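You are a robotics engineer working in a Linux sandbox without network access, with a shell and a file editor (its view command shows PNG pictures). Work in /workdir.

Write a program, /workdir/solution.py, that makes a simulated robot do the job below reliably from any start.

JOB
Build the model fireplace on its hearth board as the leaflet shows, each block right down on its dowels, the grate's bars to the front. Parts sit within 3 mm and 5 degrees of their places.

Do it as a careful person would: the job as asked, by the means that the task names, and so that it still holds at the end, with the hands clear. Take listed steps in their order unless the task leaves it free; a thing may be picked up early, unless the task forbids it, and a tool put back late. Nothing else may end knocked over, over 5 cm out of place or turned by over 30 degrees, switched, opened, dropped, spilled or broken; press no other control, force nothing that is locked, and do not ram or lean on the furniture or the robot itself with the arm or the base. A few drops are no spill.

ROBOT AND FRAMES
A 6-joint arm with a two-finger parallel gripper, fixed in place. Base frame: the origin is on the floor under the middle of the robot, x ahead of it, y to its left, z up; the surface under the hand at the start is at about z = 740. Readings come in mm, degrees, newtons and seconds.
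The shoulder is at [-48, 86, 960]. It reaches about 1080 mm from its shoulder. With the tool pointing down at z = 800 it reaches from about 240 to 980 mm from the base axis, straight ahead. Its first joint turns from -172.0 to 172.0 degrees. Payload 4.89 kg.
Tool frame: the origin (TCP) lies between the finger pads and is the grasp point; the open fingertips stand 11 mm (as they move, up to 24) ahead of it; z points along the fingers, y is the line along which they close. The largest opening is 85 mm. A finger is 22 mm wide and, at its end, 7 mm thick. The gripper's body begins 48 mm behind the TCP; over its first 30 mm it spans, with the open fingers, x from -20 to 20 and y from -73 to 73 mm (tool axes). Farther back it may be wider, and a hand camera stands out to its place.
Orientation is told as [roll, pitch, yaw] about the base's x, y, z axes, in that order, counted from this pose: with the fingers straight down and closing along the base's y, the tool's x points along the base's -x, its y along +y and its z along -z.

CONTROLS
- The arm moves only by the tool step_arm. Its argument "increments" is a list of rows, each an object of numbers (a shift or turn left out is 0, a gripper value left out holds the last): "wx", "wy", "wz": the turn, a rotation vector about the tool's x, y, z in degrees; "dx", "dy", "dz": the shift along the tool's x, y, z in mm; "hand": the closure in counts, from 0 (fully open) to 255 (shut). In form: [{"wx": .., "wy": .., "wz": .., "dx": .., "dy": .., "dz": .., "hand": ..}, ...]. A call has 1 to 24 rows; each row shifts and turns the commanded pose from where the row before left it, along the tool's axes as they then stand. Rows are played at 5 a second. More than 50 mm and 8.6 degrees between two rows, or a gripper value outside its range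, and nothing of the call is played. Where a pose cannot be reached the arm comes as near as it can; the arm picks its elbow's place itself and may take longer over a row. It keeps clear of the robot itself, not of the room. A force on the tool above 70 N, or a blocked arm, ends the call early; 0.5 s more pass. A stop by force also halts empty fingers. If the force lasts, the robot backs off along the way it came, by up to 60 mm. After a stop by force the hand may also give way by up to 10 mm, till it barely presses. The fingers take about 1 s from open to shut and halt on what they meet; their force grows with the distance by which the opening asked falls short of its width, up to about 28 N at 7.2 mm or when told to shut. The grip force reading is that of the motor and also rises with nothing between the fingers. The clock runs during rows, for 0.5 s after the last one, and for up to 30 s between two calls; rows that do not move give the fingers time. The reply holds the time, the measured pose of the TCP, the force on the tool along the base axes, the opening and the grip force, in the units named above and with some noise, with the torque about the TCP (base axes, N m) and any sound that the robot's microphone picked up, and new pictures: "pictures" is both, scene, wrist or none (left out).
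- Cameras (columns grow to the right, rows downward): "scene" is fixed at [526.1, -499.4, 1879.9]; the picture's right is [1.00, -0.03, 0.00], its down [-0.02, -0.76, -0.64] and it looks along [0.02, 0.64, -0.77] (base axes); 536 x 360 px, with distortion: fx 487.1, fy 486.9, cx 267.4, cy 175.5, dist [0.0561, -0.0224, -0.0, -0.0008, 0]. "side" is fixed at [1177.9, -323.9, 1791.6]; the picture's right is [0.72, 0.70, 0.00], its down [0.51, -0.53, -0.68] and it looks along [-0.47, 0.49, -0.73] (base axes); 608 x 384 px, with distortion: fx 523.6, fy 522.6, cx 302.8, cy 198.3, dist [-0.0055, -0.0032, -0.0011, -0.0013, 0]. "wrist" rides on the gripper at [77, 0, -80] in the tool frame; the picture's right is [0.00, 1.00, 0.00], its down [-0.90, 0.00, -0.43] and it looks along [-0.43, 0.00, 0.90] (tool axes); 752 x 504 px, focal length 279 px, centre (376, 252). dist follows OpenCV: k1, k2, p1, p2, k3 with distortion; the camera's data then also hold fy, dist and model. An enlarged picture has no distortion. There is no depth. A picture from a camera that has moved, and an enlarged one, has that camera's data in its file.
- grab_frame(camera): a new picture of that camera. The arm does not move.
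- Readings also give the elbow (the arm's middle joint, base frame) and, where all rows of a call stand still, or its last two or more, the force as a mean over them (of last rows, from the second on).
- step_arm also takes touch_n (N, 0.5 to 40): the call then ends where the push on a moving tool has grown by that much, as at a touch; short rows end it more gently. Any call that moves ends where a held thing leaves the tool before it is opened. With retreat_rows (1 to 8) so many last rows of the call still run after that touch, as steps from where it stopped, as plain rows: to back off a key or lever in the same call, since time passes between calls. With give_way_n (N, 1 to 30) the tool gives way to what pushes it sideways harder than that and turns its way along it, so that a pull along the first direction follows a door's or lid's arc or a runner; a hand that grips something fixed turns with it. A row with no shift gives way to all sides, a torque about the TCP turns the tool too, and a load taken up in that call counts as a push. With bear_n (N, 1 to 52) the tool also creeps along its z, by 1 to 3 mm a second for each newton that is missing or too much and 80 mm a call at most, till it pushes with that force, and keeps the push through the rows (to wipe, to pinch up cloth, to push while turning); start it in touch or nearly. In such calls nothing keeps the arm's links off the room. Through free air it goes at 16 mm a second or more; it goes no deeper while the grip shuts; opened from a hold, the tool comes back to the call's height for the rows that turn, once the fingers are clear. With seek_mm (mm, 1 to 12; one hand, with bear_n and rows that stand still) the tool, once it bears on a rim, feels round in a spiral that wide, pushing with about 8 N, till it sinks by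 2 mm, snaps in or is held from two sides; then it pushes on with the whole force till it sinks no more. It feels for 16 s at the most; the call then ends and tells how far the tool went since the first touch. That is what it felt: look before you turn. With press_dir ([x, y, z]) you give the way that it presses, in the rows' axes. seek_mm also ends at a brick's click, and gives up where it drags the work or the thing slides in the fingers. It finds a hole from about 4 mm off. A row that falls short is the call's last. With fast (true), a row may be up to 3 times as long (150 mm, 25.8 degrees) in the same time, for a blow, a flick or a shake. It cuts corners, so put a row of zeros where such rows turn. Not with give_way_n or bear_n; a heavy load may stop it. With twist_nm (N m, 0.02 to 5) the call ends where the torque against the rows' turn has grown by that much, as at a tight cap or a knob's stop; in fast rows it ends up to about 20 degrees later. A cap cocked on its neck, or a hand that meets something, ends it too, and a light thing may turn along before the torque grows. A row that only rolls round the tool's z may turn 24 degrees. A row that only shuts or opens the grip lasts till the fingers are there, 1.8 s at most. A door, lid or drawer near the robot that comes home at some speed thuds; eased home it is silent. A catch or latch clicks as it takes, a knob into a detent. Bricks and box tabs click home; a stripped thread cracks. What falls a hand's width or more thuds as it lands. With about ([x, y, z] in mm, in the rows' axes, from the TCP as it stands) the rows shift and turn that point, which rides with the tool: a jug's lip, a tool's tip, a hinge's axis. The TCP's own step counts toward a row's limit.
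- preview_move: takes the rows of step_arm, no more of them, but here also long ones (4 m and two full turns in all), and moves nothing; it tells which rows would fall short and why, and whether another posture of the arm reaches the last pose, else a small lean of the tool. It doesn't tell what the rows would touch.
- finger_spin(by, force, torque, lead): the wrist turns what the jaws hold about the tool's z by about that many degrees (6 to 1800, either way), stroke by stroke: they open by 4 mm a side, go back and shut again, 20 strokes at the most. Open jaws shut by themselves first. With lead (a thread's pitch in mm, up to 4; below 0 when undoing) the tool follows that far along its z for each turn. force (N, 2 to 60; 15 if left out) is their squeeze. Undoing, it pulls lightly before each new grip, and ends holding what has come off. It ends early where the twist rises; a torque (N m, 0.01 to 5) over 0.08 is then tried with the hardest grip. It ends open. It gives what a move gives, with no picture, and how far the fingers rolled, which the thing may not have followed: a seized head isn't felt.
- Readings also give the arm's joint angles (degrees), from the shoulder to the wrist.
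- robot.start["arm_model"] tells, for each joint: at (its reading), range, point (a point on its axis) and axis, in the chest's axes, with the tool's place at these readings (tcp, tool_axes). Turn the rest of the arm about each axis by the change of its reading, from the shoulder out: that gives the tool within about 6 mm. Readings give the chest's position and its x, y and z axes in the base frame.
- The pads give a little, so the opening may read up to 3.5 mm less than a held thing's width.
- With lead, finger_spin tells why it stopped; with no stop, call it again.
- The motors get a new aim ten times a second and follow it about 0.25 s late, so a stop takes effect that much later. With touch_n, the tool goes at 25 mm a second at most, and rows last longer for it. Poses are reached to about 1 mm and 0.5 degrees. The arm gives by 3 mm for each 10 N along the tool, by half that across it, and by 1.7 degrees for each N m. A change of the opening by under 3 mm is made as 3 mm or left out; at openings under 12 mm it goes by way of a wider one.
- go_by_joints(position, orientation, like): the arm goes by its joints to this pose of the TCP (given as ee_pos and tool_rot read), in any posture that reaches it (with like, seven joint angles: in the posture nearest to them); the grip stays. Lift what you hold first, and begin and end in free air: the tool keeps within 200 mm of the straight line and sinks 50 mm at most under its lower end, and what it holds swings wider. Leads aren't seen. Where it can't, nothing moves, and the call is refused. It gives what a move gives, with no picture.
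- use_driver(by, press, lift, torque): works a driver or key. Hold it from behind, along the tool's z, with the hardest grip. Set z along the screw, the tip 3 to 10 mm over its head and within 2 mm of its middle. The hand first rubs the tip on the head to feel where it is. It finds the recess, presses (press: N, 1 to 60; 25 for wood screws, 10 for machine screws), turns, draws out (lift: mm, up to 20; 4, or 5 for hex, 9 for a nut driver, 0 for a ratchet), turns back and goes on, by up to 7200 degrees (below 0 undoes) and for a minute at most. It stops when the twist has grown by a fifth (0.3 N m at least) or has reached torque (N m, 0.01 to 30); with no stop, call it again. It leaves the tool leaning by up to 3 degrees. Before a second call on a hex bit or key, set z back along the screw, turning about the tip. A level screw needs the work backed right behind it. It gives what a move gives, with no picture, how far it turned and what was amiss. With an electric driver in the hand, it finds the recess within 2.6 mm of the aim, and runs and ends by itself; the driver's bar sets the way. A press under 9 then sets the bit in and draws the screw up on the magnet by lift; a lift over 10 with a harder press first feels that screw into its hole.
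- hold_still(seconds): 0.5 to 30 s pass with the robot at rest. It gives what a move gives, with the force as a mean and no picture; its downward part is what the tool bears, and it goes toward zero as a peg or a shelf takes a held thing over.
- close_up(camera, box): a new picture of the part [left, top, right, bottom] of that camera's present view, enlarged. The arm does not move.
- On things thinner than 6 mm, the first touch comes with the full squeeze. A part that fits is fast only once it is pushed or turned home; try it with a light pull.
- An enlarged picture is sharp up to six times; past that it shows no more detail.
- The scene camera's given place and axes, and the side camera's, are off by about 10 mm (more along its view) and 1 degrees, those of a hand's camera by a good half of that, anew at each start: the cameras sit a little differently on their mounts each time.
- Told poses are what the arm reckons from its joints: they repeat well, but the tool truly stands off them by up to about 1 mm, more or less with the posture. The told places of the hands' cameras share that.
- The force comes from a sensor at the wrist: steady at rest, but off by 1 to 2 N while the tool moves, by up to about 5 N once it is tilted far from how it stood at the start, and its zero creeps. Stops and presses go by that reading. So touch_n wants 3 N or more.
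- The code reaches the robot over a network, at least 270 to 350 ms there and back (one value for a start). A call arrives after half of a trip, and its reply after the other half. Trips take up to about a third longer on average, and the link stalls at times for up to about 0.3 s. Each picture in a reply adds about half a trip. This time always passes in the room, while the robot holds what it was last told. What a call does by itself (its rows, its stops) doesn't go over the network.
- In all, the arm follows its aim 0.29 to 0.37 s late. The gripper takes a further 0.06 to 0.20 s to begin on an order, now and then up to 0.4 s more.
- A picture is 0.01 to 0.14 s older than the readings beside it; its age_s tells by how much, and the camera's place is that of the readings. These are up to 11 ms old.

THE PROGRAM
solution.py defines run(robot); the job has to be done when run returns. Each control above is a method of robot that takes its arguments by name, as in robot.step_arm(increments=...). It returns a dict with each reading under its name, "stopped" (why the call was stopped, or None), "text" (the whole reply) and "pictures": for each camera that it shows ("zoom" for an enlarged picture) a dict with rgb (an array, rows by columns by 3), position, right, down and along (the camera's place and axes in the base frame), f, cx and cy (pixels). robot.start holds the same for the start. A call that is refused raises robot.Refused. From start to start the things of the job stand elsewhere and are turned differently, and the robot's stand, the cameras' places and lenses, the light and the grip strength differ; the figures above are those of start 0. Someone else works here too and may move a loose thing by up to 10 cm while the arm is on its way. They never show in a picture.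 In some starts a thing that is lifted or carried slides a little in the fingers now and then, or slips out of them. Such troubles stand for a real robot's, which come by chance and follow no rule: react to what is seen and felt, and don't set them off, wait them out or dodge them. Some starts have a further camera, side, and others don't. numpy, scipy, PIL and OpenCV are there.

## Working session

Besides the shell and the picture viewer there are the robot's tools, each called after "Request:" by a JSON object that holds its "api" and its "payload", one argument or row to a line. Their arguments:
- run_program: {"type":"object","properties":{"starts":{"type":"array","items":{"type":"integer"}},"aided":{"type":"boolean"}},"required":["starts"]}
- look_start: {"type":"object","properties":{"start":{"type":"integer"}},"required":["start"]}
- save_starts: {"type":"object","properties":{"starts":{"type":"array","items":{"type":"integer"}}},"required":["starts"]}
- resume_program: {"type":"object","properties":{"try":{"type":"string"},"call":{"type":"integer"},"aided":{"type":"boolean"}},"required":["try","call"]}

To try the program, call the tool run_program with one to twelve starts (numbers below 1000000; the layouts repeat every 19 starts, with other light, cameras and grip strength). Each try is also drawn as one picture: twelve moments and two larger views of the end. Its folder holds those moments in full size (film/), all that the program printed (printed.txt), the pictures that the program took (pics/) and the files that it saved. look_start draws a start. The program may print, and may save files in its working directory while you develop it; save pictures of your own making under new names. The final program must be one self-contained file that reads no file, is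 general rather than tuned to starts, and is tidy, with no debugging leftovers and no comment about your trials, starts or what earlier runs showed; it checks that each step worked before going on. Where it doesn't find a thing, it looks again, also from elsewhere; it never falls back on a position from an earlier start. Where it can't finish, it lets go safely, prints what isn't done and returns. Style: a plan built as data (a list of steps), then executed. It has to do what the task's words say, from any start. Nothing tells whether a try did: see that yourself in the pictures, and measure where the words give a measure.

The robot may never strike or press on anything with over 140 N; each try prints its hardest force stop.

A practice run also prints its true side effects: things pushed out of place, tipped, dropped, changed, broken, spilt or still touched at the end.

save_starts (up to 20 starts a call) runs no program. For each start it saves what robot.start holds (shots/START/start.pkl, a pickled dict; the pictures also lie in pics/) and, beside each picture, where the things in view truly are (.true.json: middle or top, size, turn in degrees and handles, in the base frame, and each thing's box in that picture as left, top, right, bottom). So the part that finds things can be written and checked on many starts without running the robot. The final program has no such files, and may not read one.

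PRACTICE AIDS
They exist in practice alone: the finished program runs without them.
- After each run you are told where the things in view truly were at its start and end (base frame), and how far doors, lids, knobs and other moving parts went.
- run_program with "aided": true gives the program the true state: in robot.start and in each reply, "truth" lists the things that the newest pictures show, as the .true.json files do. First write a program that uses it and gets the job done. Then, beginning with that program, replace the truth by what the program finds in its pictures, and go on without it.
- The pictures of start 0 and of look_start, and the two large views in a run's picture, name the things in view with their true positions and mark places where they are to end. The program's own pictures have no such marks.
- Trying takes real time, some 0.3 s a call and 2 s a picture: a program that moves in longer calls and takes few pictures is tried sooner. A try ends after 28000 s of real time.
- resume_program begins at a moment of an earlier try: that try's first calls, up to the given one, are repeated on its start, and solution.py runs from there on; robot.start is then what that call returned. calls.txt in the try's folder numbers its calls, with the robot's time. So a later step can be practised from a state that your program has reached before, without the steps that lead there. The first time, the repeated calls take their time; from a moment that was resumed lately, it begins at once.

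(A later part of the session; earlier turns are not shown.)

Request:
{"api": "resume_program", "payload": {
  "try": "022_start19",
  "call": 201,
  "aided": true
}}

```text
start 19: the program ran to its end; ended at 655 s after 127 calls; force stops 0; side effects: fp wall is still touched; picture: runs/025_start19/film.png
truly, at the start (base frame, mm): hearth board middle [591.0, 389.0, 762.0], turned -44.0 degrees; log rack middle [330.0, 663.0, 751.0], turned 171.0 degrees; brick pier middle [273.0, 636.0, 782.0], turned 40.0 degrees; log rack middle [420.0, 360.0, 751.0], turned -128.0 degrees; brick pier middle [862.0, 94.0, 782.0], turned 170.0 degrees; fire grate middle [247.0, 515.0, 750.0], turned -63.0 degrees; chimney breast middle [763.0, 281.0, 779.0], turned 107.0 degrees; brick wall panel middle [440.0, 720.0, 779.0], turned -37.0 degrees; brick lintel middle [921.0, 257.0, 751.0], turned 1.0 degrees; wide chimney block middle [371.0, 580.0, 771.0], turned 170.0 degrees; slim chimney block middle [739.0, 173.0, 772.0], turned -69.0 degrees; chimney coping middle [465.0, 534.0, 749.0], turned -44.0 degrees; chimney pot middle [539.0, 199.0, 751.0], turned 52.0 degrees; leaflet middle [682.0, 543.0, 885.0], turned -47.0 degrees
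truly, at the end (base frame, mm): hearth board middle [591.0, 389.0, 762.0], turned -44.0 degrees; log rack middle [635.0, 367.0, 788.0], turned -44.0 degrees; brick pier middle [661.0, 353.0, 819.0], turned -44.0 degrees; log rack middle [567.0, 433.0, 788.0], turned -44.0 degrees; brick pier middle [552.0, 458.0, 819.0], turned 136.0 degrees; chimney breast middle [597.0, 395.0, 816.0], turned -44.0 degrees; brick wall panel middle [619.0, 420.0, 901.0], turned -44.0 degrees; brick lintel middle [921.0, 257.0, 751.0], turned 1.0 degrees; wide chimney block middle [371.0, 580.0, 771.0], turned 170.0 degrees; slim chimney block middle [739.0, 173.0, 772.0], turned -69.0 degrees; chimney coping middle [465.0, 534.0, 749.0], turned -44.0 degrees; chimney pot middle [539.0, 199.0, 751.0], turned 52.0 degrees; leaflet middle [682.0, 543.0, 885.0], turned -47.0 degrees
calls 126 t 654.5 real 159
```

```bash
cd /workdir && tail -n +8 runs/025_start19/log.txt | cut -c1-200
```

```text
dz -0.04 expect -0.96 [ 0.07 -0.07  0.    0.    0.    0.  ]
dz -0.14 expect -3.36 [ 0.3   0.01 -2.4   0.    0.    0.  ]
dz -0.16 expect -3.84 [-0.05  0.22 -4.5   0.    0.    0.  ]
wz 0.04 expect 0.96 [-0.  -0.   0.3 -0.  -0.   0.5]
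wz 0.14 expect 3.36 [-0.07 -0.07 -0.1   0.39 -0.29  3.6 ]
wz -0.16 expect -3.84 [ 0.07 -0.08 -0.1  -0.3  -0.01 -3.6 ]
wz -0.014 expect -0.34 [ 0.   0.   0.3  0.   0.  -0.5]
shift [[0.1, -0.1]] -> down [-0.1, -0.4, 3.8] rot [ 0.1  0.2 -0.1]
shift [[0.4, -0.2], [0.4, -0.1], [-0.3, 0.1], [-0.3, 0.0]] -> down [-0.4, 0.0, 3.5] rot [ 0.1  0.2 -0.1]
shift [[-0.2, -0.6], [0.2, 0.2]] -> down [0.3, -0.2, 2.8] rot [ 0.1  0.2 -0.1]
shift [[-0.4, -0.3], [-0.4, -0.3], [0.3, 0.4], [0.3, 0.4], [-0.4, -0.7], [-0.2, -0.5], [0.3, 0.4]] -> down [0.4, 0.4, 3.2] rot [ 0.1  0.2 -0.1]
shift [[-0.3, -0.9], [0.3, 0.1], [0.2, 0.1]] -> down [0.3, -0.1, 3.7] rot [ 0.1  0.2 -0.1]
shift [[0.3, -0.3], [0.3, -0.3], [-0.4, -0.0], [-0.4, 0.0], [0.3, -0.5], [0.3, -0.5], [-0.1, 0.9]] -> down [-0.1, 0.9, 2.9] rot [ 0.1  0.2 -0.1]
shift [[-0.1, -0.4], [-0.1, -0.4], [0.2, 0.1]] -> down [0.4, 0.2, 3.0] rot [ 0.1  0.2 -0.1]
shift [[-0.1, -0.4], [-0.1, -0.4], [0.5, 0.3], [-0.2, -0.5], [0.0, -0.4], [-0.4, 1.1], [0.1, -0.3]] -> down [-0.0, -0.3, 3.7] rot [ 0.1  0.2 -0.1]
shift [[-0.4, -0.5], [0.2, -0.0]] -> down [0.3, -0.1, 2.9] rot [ 0.1  0.2 -0.1]
tip [[0.3, -0.1]] -> down [0.5, -0.1, 3.2] rot [ 0.1  0.2 -0.1]
tip [[-0.4, -0.6], [0.1, 0.3], [0.1, 0.2]] -> down [-0.1, -0.1, 3.5] rot [ 0.1  0.2 -0.1]
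tip [[0.1, -0.4], [0.1, -0.4], [0.1, -0.4], [-0.3, 1.0], [-0.1, -0.5], [-0.0, -0.6], [0.5, 0.2]] -> down [-0.1, 0.8, 3.5] rot [ 0.1  0.2 -0.1]
tip [[-0.3, -0.2], [-0.3, -0.2], [-0.3, -0.2], [0.9, 0.3], [0.1, -0.8], [-0.5, -0.3], [-0.1, 0.7]] -> down [-0.1, 0.7, 3.8] rot [ 0.1  0.2 -0.1]
tip [[-0.2, -0.9], [0.3, 0.1]] -> down [0.3, 0.1, 2.9] rot [ 0.1  0.2 -0.1]
tip [[0.3, -0.6], [0.2, -0.5], [-0.7, 0.1], [0.6, 0.3], [0.4, 0.2], [-0.9, 0.0], [-0.0, -0.5]] -> down [0.3, 0.3, 2.6] rot [ 0.1  0.2 -0.1]
tip [[-0.1, -0.0]] -> down [0.0, -0.2, 3.2] rot [ 0.1  0.2 -0.1]
tip [[-0.2, -0.2]] -> down [-0.3, -0.4, 3.6] rot [ 0.1  0.2 -0.1]
tip [[-0.2, -0.0]] -> down [-0.3, 0.1, 3.5] rot [ 0.1  0.2 -0.1]
```

```bash
cd /workdir && cat build.sh && wc -l src/*.py && cat src/00_head.py src/10_geom.py src/20_parts.py src/30_arm.py
```

```text
#!/bin/sh
# with a dev file: keep the note lines; without: the final program
if [ -n "$1" ]; then cat src/[0-9]*.py "$@" > solution.py
else cat src/[0-9]*.py | grep -Ev '^\s*note(_sure)?\(' > solution.py; fi
python3 -m py_compile solution.py
   23 src/00_head.py
  151 src/10_geom.py
  257 src/20_parts.py
  185 src/30_arm.py
  352 src/40_vision.py
  279 src/45_search.py
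  319 src/50_room.py
  182 src/60_scout.py
  347 src/70_build.py
 2095 total
"""Build the model fireplace on its hearth board, in the order of the leaflet.

Lengths are in mm and angles in degrees; a pose is a 4 x 4 matrix. Everything is found
with the wrist camera, whose mount is first calibrated on the hearth board.
"""
import contextlib
import copy
import functools
import itertools
from collections import Counter
from dataclasses import dataclass, field

import cv2
import numpy as np
from scipy import fft
from scipy.spatial import ConvexHull
from scipy.spatial.transform import Rotation


class Trouble(Exception):
    """A step did not go as it should."""


# ---------------------------------------------------------------- geometry

def pose(x=0.0, y=0.0, z=0.0, rx=0.0, ry=0.0, rz=0.0):
    """A shift and a rotation vector as a pose."""
    t = np.eye(4)
    t[:3, :3] = cv2.Rodrigues(np.radians([float(rx), float(ry), float(rz)]))[0]
    t[:3, 3] = x, y, z
    return t


def numbers(t):
    """The shift and the rotation vector of a pose."""
    return np.r_[t[:3, 3], Rotation.from_matrix(t[:3, :3]).as_rotvec(degrees=True)]


def inverse(t):
    back = np.eye(4)
    back[:3, :3] = t[:3, :3].T
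    back[:3, 3] = -t[:3, :3].T @ t[:3, 3]
    return back


def apply(t, points):
    return np.asarray(points, float) @ t[:3, :3].T + t[:3, 3]


def moved(t, shift):
    """The pose shifted along the base axes."""
    t = t.copy()
    t[:3, 3] += shift
    return t


def raised(t, height):
    return moved(t, [0.0, 0.0, height])


def heading(vector):
    return float(np.degrees(np.arctan2(vector[1], vector[0])))


def wrapped(angle):
    return (angle + 180.0) % 360.0 - 180.0


def unit(vector):
    return vector / np.maximum(np.linalg.norm(vector, axis=-1, keepdims=True), 1e-9)


def apart(a, b):
    """The distance and the angle between two poses."""
    d = numbers(inverse(a) @ b)
    return float(np.linalg.norm(d[:3])), float(np.linalg.norm(d[3:]))


def facing_down(normal):
    """The least turn that makes a direction point straight down."""
    axis = np.cross(normal, [0, 0, -1]) + [1e-9, 0, 0]
    return pose(0, 0, 0, *(axis / np.linalg.norm(axis) * np.degrees(np.arccos(np.clip(-normal[2], -1, 1)))))


def box(x0, x1, y0, y1, z0, z1):
    return np.array([[x0, y0, z0], [x1, y1, z1]], float)


def block(length, width, height):
    return box(-length / 2, length / 2, -width / 2, width / 2, 0, height)


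def corners(b):
    return np.array(list(itertools.product(*b.T)))


class Boxes:
    """A set of oriented boxes: the pose of each one's middle, and its half sizes."""

    def __init__(self, poses, halves):
        self.poses = np.reshape(poses, (-1, 4, 4))
        self.halves = np.reshape(halves, (-1, 3))

    @classmethod
    def of(cls, limits, frame=np.eye(4)):
        return cls(frame @ pose(*limits.mean(0)), (limits[1] - limits[0]) / 2)

    @classmethod
    def joined(cls, sets):
        return cls(np.vstack([s.poses for s in sets]), np.vstack([s.halves for s in sets]))

    def at(self, poses):
        """The set at a pose, or once at each of several."""
        poses = np.reshape(poses, (-1, 1, 4, 4))
        return Boxes(poses @ self.poses, np.tile(self.halves, (len(poses), 1)))

    def grown(self, margin):
        return Boxes(self.poses, self.halves + margin)

    def _along_axes(self, other, i, j):
        """For pairs of boxes: the axes that may part them, and their offset and extent along each."""
        a, b = self.poses[i, :3, :3], other.poses[j, :3, :3]
        own, theirs = a.transpose(0, 2, 1), b.transpose(0, 2, 1)
        crossed = np.cross(own[:, :, None], theirs[:, None]).reshape(-1, 9, 3)
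        axes = unit(np.hstack([own, theirs, crossed]) + 1e-7)
        offset = axes @ (self.poses[i, :3, 3:] - other.poses[j, :3, 3:])
        extent = np.abs(axes @ a) @ self.halves[i, :, None] + np.abs(axes @ b) @ other.halves[j, :, None]
        return axes, offset[..., 0], extent[..., 0]

    def _bounds(self):
        return self.poses[:, :3, 3], (np.abs(self.poses[:, :3, :3]) @ self.halves[..., None])[..., 0]

    def _near(self, other, far):
        (own, own_size), (theirs, their_size) = self._bounds(), other._bounds()
        return np.nonzero((np.abs(own[:, None] - theirs) < own_size[:, None] + their_size + far).all(-1))

    def gap(self, other, far=30.0):
        """The least room between the two sets; negative where they overlap."""
        _, offset, extent = self._along_axes(other, *self._near(other, far))
        return float((np.abs(offset) - extent).max(1).min(initial=far))

    def lifts(self, other):
        """How far each box has to rise to be over the other set; -inf where it passes beside it."""
        i, j = self._near(other, [0, 0, np.inf])
        axes, offset, extent = self._along_axes(other, i, j)
        ends = np.stack([-extent - offset, extent - offset]) / axes[..., 2]
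        enter, leave = ends.min(0).max(1), ends.max(0).min(1)
        lifts = np.full(len(self.poses), -np.inf)
        np.maximum.at(lifts, i[enter < leave], leave[enter < leave])
        return lifts


DOWN = np.diag([-1.0, 1.0, -1.0, 1.0])


def tool_poses(values):
    """Poses from rows of x, y, z, yaw, pitch and roll."""
    poses = np.tile(np.eye(4), (len(values), 1, 1))
    poses[:, :3, :3] = Rotation.from_euler("xyz", values[:, :2:-1] * [1, -1, 1], degrees=True).as_matrix()
    poses[:, :3, 3] = values[:, :3]
    return poses @ DOWN


def tool_pose(position, yaw, pitch=0.0, roll=0.0):
    """Fingers down and the camera facing along yaw; pitch swings the fingers that way."""
    return tool_poses(np.array([[*position, yaw, pitch, roll]], float))[0]


def tool_angles(t):
    """The yaw, pitch and roll that tool_pose takes."""
    roll, pitch, yaw = Rotation.from_matrix((t @ DOWN)[:3, :3]).as_euler("xyz", degrees=True)
    return np.array([yaw, -pitch, roll])


# ---------------------------------------------------------------- the kit

DOWEL = 7.0
SLAB_TOP = 37.0

# Each finish as yellowness, redness and brightness, counted from the table's wood.
FINISH = {
    "wood": (0.0, 0.0, 0.0), "board": (0.15, 0.13, -0.15),
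    "stone": (-0.32, 0.0, -0.15), "slate": (-0.37, 0.0, -0.65), "soot": (-0.32, 0.0, -0.95),
    "iron": (-0.28, 0.0, -1.5), "clay": (0.1, 0.42, -0.7), "bark": (-0.12, 0.12, -1.0),
    "log": (0.02, 0.06, -0.2), "paper": (-0.29, 0.0, 0.15), "tape": (-0.2, -0.03, 0.2),
    "hole": (-0.25, 0.1, -1.3), "hand": (-0.28, 0.0, -1.5),
}


class Solid:
    """A convex piece of one finish."""

    def __init__(self, finish, points, frame=np.eye(4)):
        self.finish, self.own, self.frame = finish, points, frame
        self.points = apply(frame, points)
        self.planes = np.unique(ConvexHull(self.points).equations.round(5), axis=0)
        self.boxes = Boxes.of(np.array([np.min(points, 0), np.max(points, 0)]), frame)

    def hit(self, origin, rays):
        """How far along each ray the piece is met; inf for a miss."""
        gap = -(self.planes[:, :3] @ origin + self.planes[:, 3])
        slope = rays @ self.planes[:, :3].T
        with np.errstate(divide="ignore", invalid="ignore"):
            along = gap / slope
        enter = np.where(slope < 0, along, 0).max(1)
        leave = np.where(slope >= 0, along, np.inf).min(1)
        return np.where(enter < leave, enter, np.inf)


def cuboid(finish, *limits):
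    return Solid(finish, corners(box(*limits)))


def prism(finish, profile, half_width):
    return Solid(finish, [(x, y, z) for x, z in profile for y in (-half_width, half_width)])


def turned(finish, profile, x=0.0, y=0.0, z=0.0, sides=12):
    angles = (np.arange(sides) + 0.5) * 2 * np.pi / sides
    return Solid(finish, [(x + r * np.cos(a), y + r * np.sin(a), z + h)
                          for r, h in profile for a in angles])


def dowels(places, z):
    return [turned("wood", [(2.55, 0), (2.55, 4.8), (1.4, DOWEL)], x, y, z) for x, y in places]


def holes(places, z=0.0, radius=2.9):
    return [turned("hole", [(radius, -0.02), (radius, 0.02)], x, y, z) for x, y in places]


@dataclass(eq=False)
class Kind:
    """A part, in its own frame: the origin is under its middle, and its front faces -y.

    turns leave it alike, margin is the doubt about its shape, and berth the room left in passing it.
    """

    name: str
    size: tuple
    solids: list
    turns: tuple = (0, 180)
    margin: float = 0.0
    berth: float = 15.0

    def __post_init__(self):
        self.body, self.round = block(*self.size), len(self.turns) > 2
        self.points = np.vstack([s.points for s in self.solids])
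        self.boxes = Boxes.joined([s.boxes for s in self.solids if s.boxes.halves.min() > 0.1])

    def rests(self):
        """The poses in which the part can lie on a table, with its middle over the origin; upright first."""
        bulk = np.vstack([s.points for s in self.solids if s.finish != "hole"])
        planes, middle = ConvexHull(bulk).equations, self.body.mean(0)
        found = []
        for plane in sorted(planes, key=lambda p: (round(p[2], 2), -np.abs(p[:2]).max())):
            height = -plane[:3] @ middle - plane[3]
            steady = (planes[:, :3] @ (middle + height * plane[:3]) + planes[:, 3]).max() < 0.05
            alike = [-rest[2, :3] @ apply(pose(rz=turn), plane[:3]) for rest in found for turn in self.turns]
            if steady and max(alike, default=0) < 0.95:
                found.append(pose(z=height) @ facing_down(plane[:3]) @ pose(*-middle))
        return found

    def flips(self):
        """The turns about its middle after which the part fills much the same space."""
        middle = pose(*self.body.mean(0))
        return [middle @ pose(0, 0, 0, *turn.as_rotvec(degrees=True)) @ inverse(middle)
                for turn in Rotation.create_group("O")
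                if np.abs(np.abs(turn.apply(self.size)) - self.size).max() < 10]

    def all_rests(self):
        """Its rests, with those that only look the same."""
        return self.rests[:1] + [rest @ pose(rz=turn) for rest in self.rests[1:] for turn in self.turns]


def lying(kind, at):
    """The way to lie on the table that is nearest to a pose, with the middle over the origin."""
    rest = max(kind.all_rests, key=lambda rest: rest[2, :3] @ at[2, :3])
    turn = at[:3, :3] @ rest[:3, :3].T
    return pose(rz=heading([turn[0, 0] + turn[1, 1], turn[1, 0] - turn[0, 1]])) @ rest


def masonry(name, length, width, height, sockets, pegs):
    """A brick block; its facing stands a little proud of its body."""
    x, y = length / 2 + 0.3, width / 2 + 0.2
    return Kind(name, (length, width, height),
                [cuboid("stone", -x, x, -y, y, 0, height)] + holes(sockets) + dowels(pegs, height))


def pair(x=0.0, y=0.0):
    return [(-x, -y), (x, y)]


SLAB = cuboid("stone", -104.7, 104.7, -28.0, 49.5, 20, SLAB_TOP)
HEARTH = Kind("hearth board", (270, 135, 20), [
    cuboid("board", -135, 135, -67.5, 67.5, 0, 20), SLAB,
    cuboid("soot", -16, 16, 5.7, 33.7, SLAB_TOP - 0.1, SLAB_TOP + 0.05),
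] + dowels([(s * x, y) for s in (-1, 1) for x, y in
            [(76.2, 6.7), (76.2, 38.7), (40.0, 42.2), (22.5, 15.7)]], SLAB_TOP), turns=(0,))
GRATE = Kind("fire grate", (26, 20, 13), [
    cuboid("iron", -12.7, 12.7, -10, 8, 0, 12.6), cuboid("iron", -13, 13, 7.8, 10, 0, 20.7),
], turns=(0,))
RACK = Kind("log rack", (30, 24, 21), [
    cuboid("iron", -15, -13.9, -12, 12, 0, 22.3), cuboid("iron", 13.9, 15, -12, 12, 0, 22.3),
    cuboid("iron", -13.9, 13.9, -12, 12, 0, 1.2), cuboid("bark", -13.9, 13.9, -11.8, 11.8, 1.2, 17.5),
    prism("bark", [(2.3, 21.1), (4.7, 17.5), (2.3, 17.5)], 12.1),
    prism("bark", [(8.6, 21.4), (13.5, 19.7), (13.5, 17.5), (8.6, 17.5)], 12.1),
    prism("log", [(-13.2, 2), (-4.6, 2), (-4.6, 17.5), (-7, 20.7), (-12.8, 19.6)], 12.3),
    prism("log", [(-3.8, 2), (4.2, 2), (4.2, 17.5), (2.2, 21), (-2.5, 20.4), (-3.8, 17)], 12.3),
    prism("log", [(5.4, 2), (13.2, 2), (13.2, 19.4), (8.5, 21.3), (5.2, 18.5)], 12.3),
], turns=(0,))
BREAST = Kind("chimney breast", (56, 39, 77.5), [
    cuboid("stone", -28.3, 28.3, -19.6, 19.6, 26.5, 77.5),
    cuboid("stone", -28.3, -16.7, -19.6, 19.6, 0, 26.5), cuboid("stone", 16.7, 28.3, -19.6, 19.6, 0, 26.5),
    cuboid("stone", -26.3, -16.7, -30, -19.6, 0, 36.5), cuboid("stone", 16.7, 26.3, -30, -19.6, 0, 36.5),
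    cuboid("stone", -16.7, 16.7, -30, -19.6, 25, 36.5), cuboid("clay", -28, 28, -32.8, -19.6, 36.5, 41),
    cuboid("iron", -16.7, -16.6, -29.6, 19.4, 0.1, 26.5), cuboid("iron", 16.6, 16.7, -29.6, 19.4, 0.1, 26.5),
    cuboid("iron", -16.6, 16.6, -19.6, 19.4, 26.4, 26.5), cuboid("iron", -16.6, 16.6, -29.6, -19.5, 24.9, 25),
] + holes(pair(22.5)), turns=(0,))
PIER = masonry("brick pier", 20, 53, 77.5, pair(y=16), [(0, 0)])
PANEL = masonry("wall panel", 131, 14, 77.5, pair(40), [])
LINTEL = masonry("lintel", 172.3, 53.3, 15.1, pair(76.2), pair(14))
WIDE = masonry("wide chimney block", 56, 48, 55.7, pair(14), pair(14))
SLIM = masonry("slim chimney block", 46, 32, 56.3, pair(14), pair(14))
COPING = Kind("chimney coping", (56, 42, 12),
              [cuboid("slate", -28, 28, -21, 21, 0, 12)] + holes(pair(14)) + dowels([(0, 0)], 12))
POT = Kind("chimney pot", (17, 17, 23), [
    turned("clay", [(8.5, 0), (8.5, 3), (7.4, 8), (7.0, 20)], sides=24),
    turned("clay", [(8.45, 20), (8.45, 23)], sides=24),
] + holes([(0, 0)]) + holes([(0, 0)], 23, 5.0), turns=tuple(range(0, 360, 30)))
LEAFLET = Kind("leaflet", (420, 136, 290), [
    Solid("paper", corners(box(-210, 210, 0, 3, 0, 303)), pose(y=-68, rx=-18)),
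    Solid("paper", corners(box(-210, 210, -3, 0, 0, 291)), pose(y=68, rx=8)),
    cuboid("paper", -210, 210, -67, 67, 0, 2),
], turns=(0,), margin=6.0)
TAPE = Kind("tape roll", (112, 112, 25), [
    Solid(finish, [apply(pose(rz=a), [r, 0, z]) for r in radii for a in (-23, -8, 8, 23) for z in heights],
          pose(rz=turn))
    for finish, radii, heights in [("wood", (40, 56), (0, 24.8)), ("tape", (42, 56), (24.9, 25))]
    for turn in range(0, 360, 45)
], turns=tuple(range(0, 360, 45)), margin=2.0)


def furniture(length, depth):
    """The table, with the walls behind it and beyond its ends; the origin is on its top."""
    x, y = length / 2, depth / 2
    return (Kind("table", (length, depth, 0), [cuboid("wood", -x, x, -y, y, -25, 0)]),
            Kind("walls", (0, 0, 0), [
                cuboid("stone", -x - 100, x + 100, y + 19, y + 100, 0, 900),
                cuboid("stone", -x - 100, -x - 12, -y - 400, y + 100, 0, 900),
                cuboid("stone", x + 60, x + 100, -y, y + 100, 0, 900),
            ], margin=2.0, berth=1.0))


@dataclass(eq=False)
class Thing:
    """A part where it stands; lead tells how much better it has been seen to fit so than turned round."""

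    kind: Kind
    pose: np.ndarray
    lead: float = 0.0

    @property
    def middle(self):
        return apply(self.pose, self.kind.body.mean(0))

    @property
    def points(self):
        return apply(self.pose, self.kind.points)

    @property
    def boxes(self):
        return self.kind.boxes.at(self.pose)

    @property
    def upright(self):
        return self.pose[2, 2] > 0.99


@dataclass
class Gate:
    """An edge that a part has to pass: its height over the part's place, the offsets to try, the pushes."""

    level: float
    offsets: list
    forces: tuple


ON_DOWELS = Gate(DOWEL, [(0, 0)] + [apply(pose(rz=turn + 30 * ring), [0, radius, 0])[:2]
                                    for ring, radius in enumerate((1.3, 2.25, 2.6))
                                    for turn in (0, 180, 60, 240, 120, 300)], (4, 12, 25))
BETWEEN_PIERS = Gate(77.5, [(0.5 * k, 1.6) for k in sorted(range(-6, 7), key=abs)], (4,))
AGAINST_BREAST = Gate(DOWEL, [(0, 0.2), (0, 1.2), (0, -0.8), (0, 2.2)], (4, 12, 20))


@dataclass(eq=False)
class Step:
    """One part of the leaflet: its place on the hearth, the way down, and where it is pressed home."""

    name: str
    kind: Kind
    place: tuple
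    gates: tuple = ()
    press: tuple = ()


PLAN = [
    Step("grate", GRATE, (0, 19.7, SLAB_TOP)),
    Step("left log rack", RACK, (-47.2, 15.7, SLAB_TOP)),
    Step("right log rack", RACK, (47.2, 15.7, SLAB_TOP)),
    Step("chimney breast", BREAST, (0, 15.7, SLAB_TOP), (ON_DOWELS,), ((-16, 0), (16, 0))),
    Step("left pier", PIER, (-76.2, 22.7, SLAB_TOP), (ON_DOWELS,), ((0, -16), (0, 16))),
    Step("right pier", PIER, (76.2, 22.7, SLAB_TOP), (ON_DOWELS,), ((0, -16), (0, 16))),
    Step("wall panel", PANEL, (0, 42.2, SLAB_TOP), (BETWEEN_PIERS, AGAINST_BREAST), ((-44, 0), (44, 0))),
    Step("lintel", LINTEL, (0, 22.7, SLAB_TOP + 77.5), (ON_DOWELS,), ((-72, 0), (72, 0))),
    Step("wide chimney block", WIDE, (0, 22.7, SLAB_TOP + 92.6), (ON_DOWELS,), ((0, 0),)),
    Step("slim chimney block", SLIM, (0, 22.7, SLAB_TOP + 148.3), (ON_DOWELS,), ((0, 0),)),
    Step("coping", COPING, (0, 22.7, SLAB_TOP + 204.6), (ON_DOWELS,), ((-14, 0), (14, 0))),
    Step("chimney pot", POT, (0, 22.7, SLAB_TOP + 216.6), (ON_DOWELS,), ((0, 0),)),
]


def hearth_with(steps):
    """The hearth board with the parts of some steps on it."""
    solids = [Solid(s.finish, s.own, pose(*step.place) @ s.frame) for step in steps for s in step.kind.solids]
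    return Kind(HEARTH.name, HEARTH.size, HEARTH.solids + solids)


# ---------------------------------------------------------------- the arm

OPEN = 85.2
CAMERA = np.array([76.0, 0.0, -81.0])
CAMERA_HOUSING = Boxes.of(box(46, 99, -24, 24, -135, -64))


def tip_length(width):
    """How far the fingertips stand ahead of the TCP at an opening."""
    return float(np.interp(width, [0, 18, 35, 45, 55, 65, 75, OPEN],
                           [24.0, 24.3, 23.2, 21.9, 20.0, 17.7, 14.7, 11.0]))


@functools.lru_cache(maxsize=None)
def hand_shape(shut, wide):
    """The gripper in the tool's frame, as the fingers go between two openings."""
    tip, back, inner, outer = tip_length(shut), tip_length(wide), shut / 2, wide / 2
    knuckle = np.interp(wide, [0, 30, 65, OPEN], [64, 68, 71, 77])
    finger = [box(-11, 11, inner, outer + 7.5, back - 20, tip),
              box(-9, 9, inner, outer + 13, back - 37, tip - 12),
              box(-20, 20, inner, outer + 31, -60, tip - 37)]
    body = [box(-24, 24, -knuckle, knuckle, -110, -48), box(-66, 46, -46, 46, -290, -78)]
    fingers = [Solid("hand", corners(b), pose(rz=turn)) for b in finger for turn in (0, 180)]
    return Kind("hand", (0, 0, 0), fingers + [Solid("hand", corners(b)) for b in body])


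class Kinematics:
    """Closed-form posture of the arm, with its lengths taken from the robot's own model."""

    def __init__(self, start):
        model = start["arm_model"]
        points, axes = np.array(model["point"]) + start["chest position"], np.array(model["axis"])
        self.origin = points[0]
        self.upper, self.fore = (np.linalg.norm(np.cross(points[a] - points[b], axes[1]))
                                 for a, b in [(1, 3), (3, 4)])
        self.link = (points[6] - points[5]) @ -axes[5]
        self.offset = (points[5] - points[0]) @ axes[1]
        self.tool = (np.array(start["ee_pos"]) - points[5]) @ axes[6]
        self.roll_limit = model["range"][6][1] - 3.0

    def posture(self, t):
        """The first and last joints' angles and the places of the others; None if out of reach."""
        wrist = t[:3, 3] - self.tool * t[:3, 2]
        rel = wrist - self.origin
        radius = np.hypot(rel[0], rel[1])
        if radius < 2 * self.offset:
            return None
        turn = np.arctan2(rel[1], rel[0]) - np.arcsin(self.offset / radius)
        across = np.array([-np.sin(turn), np.cos(turn), 0.0])
        if abs(across @ t[:3, 2]) > 0.87:
            return None
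        link = unit(np.cross(t[:3, 2], across))
        reach = wrist - self.link * link - self.offset * across - self.origin
        length = np.linalg.norm(reach)
        roll = np.degrees(np.arctan2(link @ t[:3, 1], -link @ t[:3, 0]))
        if not 280 < length < self.upper + self.fore - 5 or abs(roll) > self.roll_limit:
            return None
        along = (self.upper ** 2 - self.fore ** 2 + length ** 2) / (2 * length)
        elbow = (along * reach + np.sqrt(self.upper ** 2 - along ** 2) * np.cross(reach, across)) / length
        return dict(turn=np.degrees(turn), roll=roll, across=across, joints=[
            self.origin + elbow, self.origin + reach, wrist - self.link * link, wrist])

    def links(self, t):
        """Boxes round the forearm, the wrist and the camera; None if the pose is out of reach."""
        posture = self.posture(t)
        if posture is None:
            return None
        poses, halves = np.tile(np.eye(4), (3, 1, 1)), np.full((3, 3), 58.0)
        for k, (a, b) in enumerate(itertools.pairwise(posture["joints"])):
            along = unit(b - a)
            side = unit(np.cross(along, posture["across"] if k != 1 else [0, 0, 1]))
            poses[k, :3] = np.stack([along, side, np.cross(along, side), (a + b) / 2], 1)
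            halves[k, 0] += np.linalg.norm(b - a) / 2
        return Boxes.joined([Boxes(poses, halves), CAMERA_HOUSING.at(t)])

    def span(self, a, b):
        """Two poses as rows for tool_poses, turned the way round that the last joint allows."""
        ends = [self.posture(a), self.posture(b)]
        first = np.r_[a[:3, 3], tool_angles(a)]
        change = np.r_[b[:3, 3] - a[:3, 3], wrapped(tool_angles(b) - first[3:])]
        if None not in ends:
            wanted = (ends[1]["turn"] - ends[1]["roll"]) - (ends[0]["turn"] - ends[0]["roll"])
            change[3] = wanted + wrapped(change[3] - wanted)
        return np.array([first, first + change])

    @staticmethod
    def rows(stops, step):
        """How many of the arm's rows it takes from each stop to the next."""
        change = np.diff(stops, axis=0)
        return np.maximum(np.linalg.norm(change[:, :3], axis=1) / step, np.abs(change[:, 3:]).sum(1) / 8.2)

    def through(self, stops, step):
        """Evenly spaced poses through rows for tool_poses; None if any is out of reach."""
        marks = np.r_[0, np.cumsum(self.rows(stops, step) + 1e-6)]
        evenly = np.linspace(0, marks[-1], int(marks[-1]) + 2)[1:]
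        path = list(tool_poses(np.stack([np.interp(evenly, marks, column) for column in stops.T], 1)))
        return path if all(self.posture(t) for t in path) else None

    def sweep(self, a, b, step=40.0):
        return self.through(self.span(a, b), step)


class Arm:
    """Turns poses into rows, and keeps track of the commanded pose and of the grip."""

    def __init__(self, robot):
        self.robot = robot
        self.kinematics = Kinematics(robot.start)
        self.reading = robot.start
        self.aim = self.at

    @property
    def at(self):
        roll, pitch, yaw = self.reading["tool_rot"]
        return tool_pose(self.reading["ee_pos"], yaw, -pitch, roll)

    @property
    def width(self):
        return self.reading["width"]

    def _call(self, rows, **options):
        try:
            self.reading = self.robot.step_arm(increments=rows, **options)
        except self.robot.Refused as refusal:
            raise Trouble(f"a move was refused: {refusal}") from refusal
        return self.reading["stopped"]

    def play(self, path, **options):
        """Go through the poses. Returns why the arm stopped early, or None."""
        start = self.aim
        for first in range(0, len(path), 24):
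            chunk = path[first:first + 24]
            steps = [numbers(inverse(a) @ b) for a, b in zip([self.aim] + chunk, chunk)]
            rows = [dict(zip(("dx", "dy", "dz", "wx", "wy", "wz"), map(float, s))) for s in steps]
            stopped = self._call(rows, **options)
            if stopped or apart(chunk[-1], self.at)[0] > 20:
                self.aim = self.at
                return stopped or "the arm fell short"
            self.aim = chunk[-1]
        drift = numbers(inverse(self.aim) @ self.at)
        self.aim = self.aim @ pose(*(drift * min(0.4, apart(start, self.aim)[0] / 300)))
        return None

    def line(self, target, step=40.0):
        path = self.kinematics.sweep(self.aim, target, step)
        if path is None:
            raise Trouble("a pose is out of reach")
        return path

    def follow(self, path):
        """Go through poses in free air."""
        if path is None:
            raise Trouble("there is no free way for the hand")
        stopped = self.play(path)
        if stopped:
            raise Trouble(stopped)

    def go(self, target, step=40.0):
        self.follow(self.line(target, step))

    def lower(self, depth, force=4.0, step=1.0):
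        """Go straight down till the push has grown by a force. Returns whether it did."""
        start, before = self.aim, self.at
        stopped = self.play(self.line(raised(start, -depth), step), touch_n=force)
        if stopped:
            self.aim = raised(start, self.at[2, 3] - before[2, 3])
        elif self.at[2, 3] > self.aim[2, 3] + 1.5:
            self.go(raised(self.aim, self.at[2, 3] - self.aim[2, 3]))
        return bool(stopped)

    def settle(self, target):
        """Come down exactly to a pose, making up on the last few mm for the play in the joints."""
        path = self.line(raised(target, 3), 3)
        for height in (3, 2, 1, 0):
            stopped = self.play(path, touch_n=8)
            if stopped:
                raise Trouble(stopped)
            error = numbers(inverse(self.at) @ raised(target, height))
            path = [raised(self.aim @ pose(*(0.8 * error)), -1)]

    def set_width(self, width):
        counts = int(np.clip(round((OPEN - width) * 255 / OPEN), 0, 255))
        self._call([dict(hand=counts)])
```

```bash
cd /workdir && cat src/70_build.py
```

```text
# ---------------------------------------------------------------- building

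GIVE = 0.3
SEATED = 1.2
GENTLE = 12
IN_PLACE, ALIGNED = 2.0, 3.5
MOVES, SETBACKS = 10, 30


@dataclass
class Load:
    """A part in the fingers: its pose in the tool's frame when it was gripped, and now."""

    kind: Kind
    grasp: Grasp
    gripped: np.ndarray
    imprint: Imprint = None

    def __post_init__(self):
        self.held = self.gripped

    def tool(self, at):
        """The tool's pose that holds the part at a pose."""
        return at @ inverse(self.held)


class Builder(Scout):
    """Carries out the steps of a plan, and checks each."""

    def __init__(self, robot, plan):
        super().__init__(robot)
        self.plan, self.load = plan, None

    @property
    def left(self):
        return [step for step in self.plan if step not in self.done]

    def record(self, steps):
        self.done = steps
        self.room.hearth = Thing(hearth_with(steps), self.room.hearth.pose)

    def places(self, step):
        """A step's place, at each of the turns that leave its part alike."""
        return [self.room.hearth.pose @ pose(*step.place, rz=turn) for turn in step.kind.turns]

    def in_hand(self):
        return Thing(self.load.kind, self.arm.at @ self.load.held)

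    def shape(self):
        """The hand, with the part that it holds."""
        return Boxes.joined([super().shape()] + ([hanging(self.load.kind, self.load.held)] if self.load else []))

    def choose(self, step):
        """The next move towards a step, and whether it ends in the step's place."""
        room = self.room
        parts = [part for part in room.loose if part.kind is step.kind]
        if len(parts) < sum(other.kind is step.kind for other in self.left):
            raise Trouble(f"a {step.kind.name} is not in sight")
        strays = [part for part in room.loose if room.on_hearth(part)]
        if len(strays) == 1 and strays[0] in parts:
            parts, strays = strays, []
        places = [(0.0, place) for place in self.places(step)]
        for planner, some in [(plan_aside, strays), (plan_next, parts), (plan_shift, parts)]:
            moves = [move for move in (planner(room, part, places) for part in some) if move]
            if moves:
                move = min(moves, key=lambda m: m.cost)
                return move, any(move.target is place for _, place in places)
        raise Trouble(f"the {step.name} can't be reached")

    def sight(self, views, part):
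        """A part as some views show it, perhaps facing another way, and how sure that is."""
        others = self.room.things(part)
        turns = (0, 90, 180, 270) if part.kind.turns == (0,) and part.upright else (0,)
        fits = [fit(views, Thing(part.kind, part.pose @ pose(rz=turn)), others) for turn in turns]
        scores = [sure + part.lead * (turn == 0) for (_, sure), turn in zip(fits, turns)]
        seen, sure = fits[np.argmax(scores)]
        seen.lead = min(np.diff(sorted([0] + scores))[-1], 0.2)
        note("pre" if part in self.room.loose else "placed", views, seen, sure, [*numbers(inverse(part.pose) @ seen.pose), 100 * seen.lead])
        if part.kind.round and part.upright:
            seen.pose = moved(part.pose, seen.middle - part.middle)
        return seen, sure

    def aim_at(self, move):
        """Look at a part from just above. Returns whether it faces the way that the move was planned for."""
        part, grasp, planned = move.part, move.grasp, move.part.pose
        self.look_out(grasp.taking(part))
        self.arm.set_width(grasp.width + GRIP_PLAY)
        self.travel(raised(grasp.taking(part), move.lift))
        seen, sure = self.sight([self.look(part.points)], part)
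        if sure < (SURE if part.upright else GLIMPSE):
            raise Trouble(f"the {part.kind.name} is no longer where it was")
        part.pose, part.lead = seen.pose, seen.lead
        return apart(planned, part.pose)[1] < 45

    def take(self, move):
        """Grip a part and lift it."""
        arm, room, part, grasp = self.arm, self.room, move.part, move.grasp
        self.handled = part
        arm.go(raised(grasp.taking(part), move.lift))
        if arm.lower(move.lift, step=5):
            raise Trouble(f"the fingers met something on their way to the {part.kind.name}")
        error = numbers(inverse(arm.at) @ grasp.taking(part))
        arm.set_width(0)
        note("grip", None, None, arm.width - grasp.width, error)
        if abs(arm.width - grasp.width) > 4:
            raise Trouble(f"the {part.kind.name} is not in the fingers")
        room.loose.remove(part)
        self.load = Load(part.kind, grasp, pose(error[0], 0, error[2], ry=error[4]) @ inverse(grasp.tool))
        view = self.look(self.in_hand().points)
        note("gripped", view, self.in_hand())
        self.load.imprint = Imprint(view, self.in_hand())
        arm.go(raised(arm.aim, move.lift), 15)

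    def track(self):
        """See whether the part has slid in the fingers."""
        load = self.load
        if abs(self.arm.width - load.grasp.width) > 4:
            raise Trouble(f"the {load.kind.name} has left the fingers")
        view = self.look(apply(self.arm.at @ load.gripped, load.kind.points))
        slide, sure = load.imprint.slide(view)
        load.held = slide @ load.gripped
        note("held", view, self.in_hand(), sure, numbers(pose(z=-12) @ slide @ pose(z=12)))

    def carry(self, target, height):
        load = self.load
        self.arm.follow(self.room.carry(self.arm.aim, raised(load.tool(target), height),
                                        load.grasp.hand(), hanging(load.kind, load.held)))
        self.track()

    def sight_hearth(self, move):
        """Measure again where the hearth stands, past the part in the fingers; from aside if that hides it."""
        room, load = self.room, self.load
        for aside in (0, 40, 80):
            at = moved(raised(load.tool(move.target), move.drop), -aside * room.table.pose[:3, 1])
            if aside and self.visit([at]):
                self.track()
            view = self.look(room.hearth.points)
            hearth, sure = fit([view], room.hearth, room.things(room.hearth) + [self.in_hand()], (3, 1.5, 0.8))
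            note("hearth", view, hearth, sure, numbers(inverse(room.hearth.pose) @ hearth.pose))
            if sure > GLIMPSE:
                room.hearth = hearth
                return
        raise Trouble("the hearth board is no longer where it was")

    def over(self, target):
        """How far the part in the fingers is over a pose."""
        return self.in_hand().pose[2, 3] - target[2, 3]

    def thread(self, target, gate, floor):
        """Feel a part past a gate and down to a height over its place. Returns the place as felt."""
        arm = self.arm
        for offset in gate.offsets:
            tried = moved(target, self.room.hearth.pose[:3, :2] @ offset)
            arm.settle(self.load.tool(raised(tried, gate.level + 2)))
            for force in gate.forces:
                depth = self.over(target) - floor
                if depth > SEATED and (force <= GENTLE or self.over(target) < gate.level - 0.8):
                    arm.lower(depth + (0 if floor else 3 + GIVE * force), force)
                    note("push", None, None, force, [self.over(target), *offset])
            self.track()
            if self.over(target) < -3:
                raise Trouble(f"there is nothing under the {self.load.kind.name}")
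            if self.over(target) < gate.level - 3:
                return moved(tried, -self.room.hearth.pose[:3, 1] * offset[1])
            arm.go(raised(arm.aim, gate.level + 5 - self.over(target)), 5)
        raise Trouble(f"the {self.load.kind.name} does not go down into its place")

    def set_down(self, target):
        """Lower the part till it stands."""
        self.arm.settle(self.load.tool(raised(target, 5)))
        touched = self.arm.lower(14)
        note("stand", None, None, touched, [self.over(target)])
        if not touched or self.over(target) > 3:
            raise Trouble(f"the {self.load.kind.name} does not come to stand")

    def let_go(self, height):
        self.arm.set_width(self.load.grasp.width + RELEASE_PLAY)
        self.handled, self.load = self.in_hand(), None
        self.arm.go(raised(self.arm.aim, height), 15)

    def press(self, step, target):
        """Press a block home with the shut fingers, and feel that it is right down."""
        arm, room = self.arm, self.room
        arm.set_width(0)
        spots = [apply(target, [x, y, step.kind.size[2] + tip_length(0)]) for x, y in step.press]
        yaws = sorted(heading(target[:, 0]) + np.arange(0, 360, 90),
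                      key=lambda yaw: abs(wrapped(yaw - tool_angles(arm.aim)[0])))
        for force in (20, 40):
            heights = []
            for spot in spots:
                free = [at for at in (tool_pose(spot, yaw) for yaw in yaws)
                        if room.clearance([raised(at, 3)], self.hand().boxes, room.obstacles()) > 2]
                if not free:
                    raise Trouble(f"there is no room to press the {step.name}")
                self.travel(raised(free[0], 24))
                arm.lower(12, step=4) or arm.lower(15 + GIVE * force, force)
                heights.append(arm.at[2, 3] - spot[2])
                arm.go(raised(free[0], 24))
            note("press", None, None, force, heights)
            if -2 * SEATED < min(heights) and max(heights) < SEATED:
                return
        raise Trouble(f"the {step.name} is not right down")

    def confirm(self, step, part, views):
        """See how a part stands at its place; one on dowels can only stand right."""
        self.handled = part
        seen, sure = self.sight(views, part)
        if sure < FAINT:
            raise Trouble(f"the {step.name} is not to be seen in its place")
        self.room.loose.append(part if step.gates else seen)

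    def complete(self, step):
        """If a part stands in a step's place, press it home and count the step as done."""
        room = self.room
        for part, place in itertools.product(room.loose, self.places(step)):
            shift, turn = apart(place, part.pose)
            if part.kind is step.kind and shift < IN_PLACE and turn < (20 if part.kind.round else ALIGNED):
                self.handled, part.pose = part, place
                if step.press:
                    self.press(step, place)
                room.loose.remove(part)
                self.handled = None
                return self.record(self.done + [step])

    def review(self):
        """After a mishap at the hearth: see that the parts without dowels are in place, if they can be got at."""
        room, views = self.room, []
        if not self.handled or self.handled.boxes.grown(40).lifts(room.hearth.boxes).max() == -np.inf:
            return
        for step in [step for step in self.done if not step.gates]:
            done, part = self.done, Thing(step.kind, self.places(step)[0], lead=0.1)
            self.record([other for other in done if other is not step])
            if plan_move(room, part, [(0.0, part.pose)]):
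                views = views or self.inspect(raised(room.hearth.pose, SLAB_TOP)[:3, 3])
                self.confirm(step, part, views)
                self.complete(step)
            else:
                self.record(done)

    def relocate(self, move):
        """Put a part down elsewhere on the table."""
        self.carry(move.target, move.drop)
        self.set_down(move.target)
        self.let_go(move.drop)
        self.room.loose.append(Thing(move.part.kind, move.target))

    def install(self, step, move):
        """Put a part into its place on the hearth."""
        room = self.room
        place = inverse(room.hearth.pose) @ move.target
        self.carry(move.target, move.drop)
        self.sight_hearth(move)
        target = felt = room.hearth.pose @ place
        self.travel(raised(self.load.tool(target), move.drop))
        for gate, floor in zip(step.gates, [gate.level + 6 for gate in step.gates[1:]] + [0]):
            felt = self.thread(felt, gate, floor)
        if not step.gates:
            self.set_down(target)
        self.let_go(move.drop)
        part = Thing(step.kind, target, lead=0.1)
        self.confirm(step, part, [self.look(part.points)])

    def advance(self, step):
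        """One move towards a step: into its place, or to where it can be taken better."""
        move, final = self.choose(step)
        note("== " + step.name, None, None, final, np.r_[tool_angles(move.grasp.tool), move.grasp.tool[:3, 3], move.lift, move.drop, 10 * move.part.pose[2, :3]])
        if self.aim_at(move):
            self.take(move)
            if final:
                self.install(step, move)
            else:
                self.relocate(move)
        self.handled = None

    def rise(self, shape):
        """Go straight up till a shape in the tool's frame is clear, or as far as the arm reaches."""
        arm, height = self.arm, self.room.hover(self.arm.aim, shape)
        path = (raised(arm.aim, h + 10) for h in np.arange(0, 20 if height is None else height, 10))
        arm.follow(list(itertools.takewhile(arm.kinematics.posture, path)))

    def free_hand(self):
        """After a setback: put down what is still held, and rise clear."""
        arm, room, load = self.arm, self.room, self.load
        if load:
            self.handled = part = self.in_hand()
        if load and arm.width > 5:
            self.rise(hanging(load.kind, load.held))
            for _, target in spots(room, part, [lying(part.kind, part.pose)]):
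                way = approach(room, Thing(part.kind, target), target @ load.grasp.tool, load.grasp, RELEASE_PLAY)
                if way:
                    self.carry(target, way[1])
                    self.set_down(target)
                    self.let_go(way[1])
                    return
            raise Trouble(f"there is no room to put the {load.kind.name} down")
        self.load = None
        if room.hearth:
            self.rise(self.hand().boxes)

    def carry_out(self, step):
        for _ in range(MOVES):
            self.complete(step)
            if step in self.done:
                return
            self.advance(step)
        raise Trouble(f"the {step.name} does not get to its place")

    def build(self):
        """Work through the plan, taking stock afresh after each setback. Returns the last one."""
        setback = None
        for _ in range(SETBACKS):
            try:
                self.free_hand()
                self.take_stock([step.kind for step in self.left])
                self.review()
                for step in self.left:
                    self.carry_out(step)
                break
            except Trouble as trouble:
                setback = trouble
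                note("TROUBLE " + str(trouble))
        return setback

    def withdraw(self):
        """End with the hand empty and well clear of the model."""
        arm, room = self.arm, self.room
        with contextlib.suppress(Trouble):
            self.free_hand()
        with contextlib.suppress(Trouble):
            if self.load:
                arm.lower(arm.aim[2, 3] - TABLE_TOP, step=5)
                self.let_go(max(self.handled.kind.size))
            if room.hearth:
                self.visit(self.facing(raised(room.hearth.pose, 150)[:3, 3], 0, 45, distance=260))
                note("end", self.look(), room.hearth)


def run(robot):
    builder = Builder(robot, PLAN)
    setback = builder.build()
    builder.withdraw()
    if builder.left:
        print(f"Not done: {', '.join(step.name for step in builder.left)}. Last setback: {setback}.")
    else:
        print("The fireplace is built.")
```

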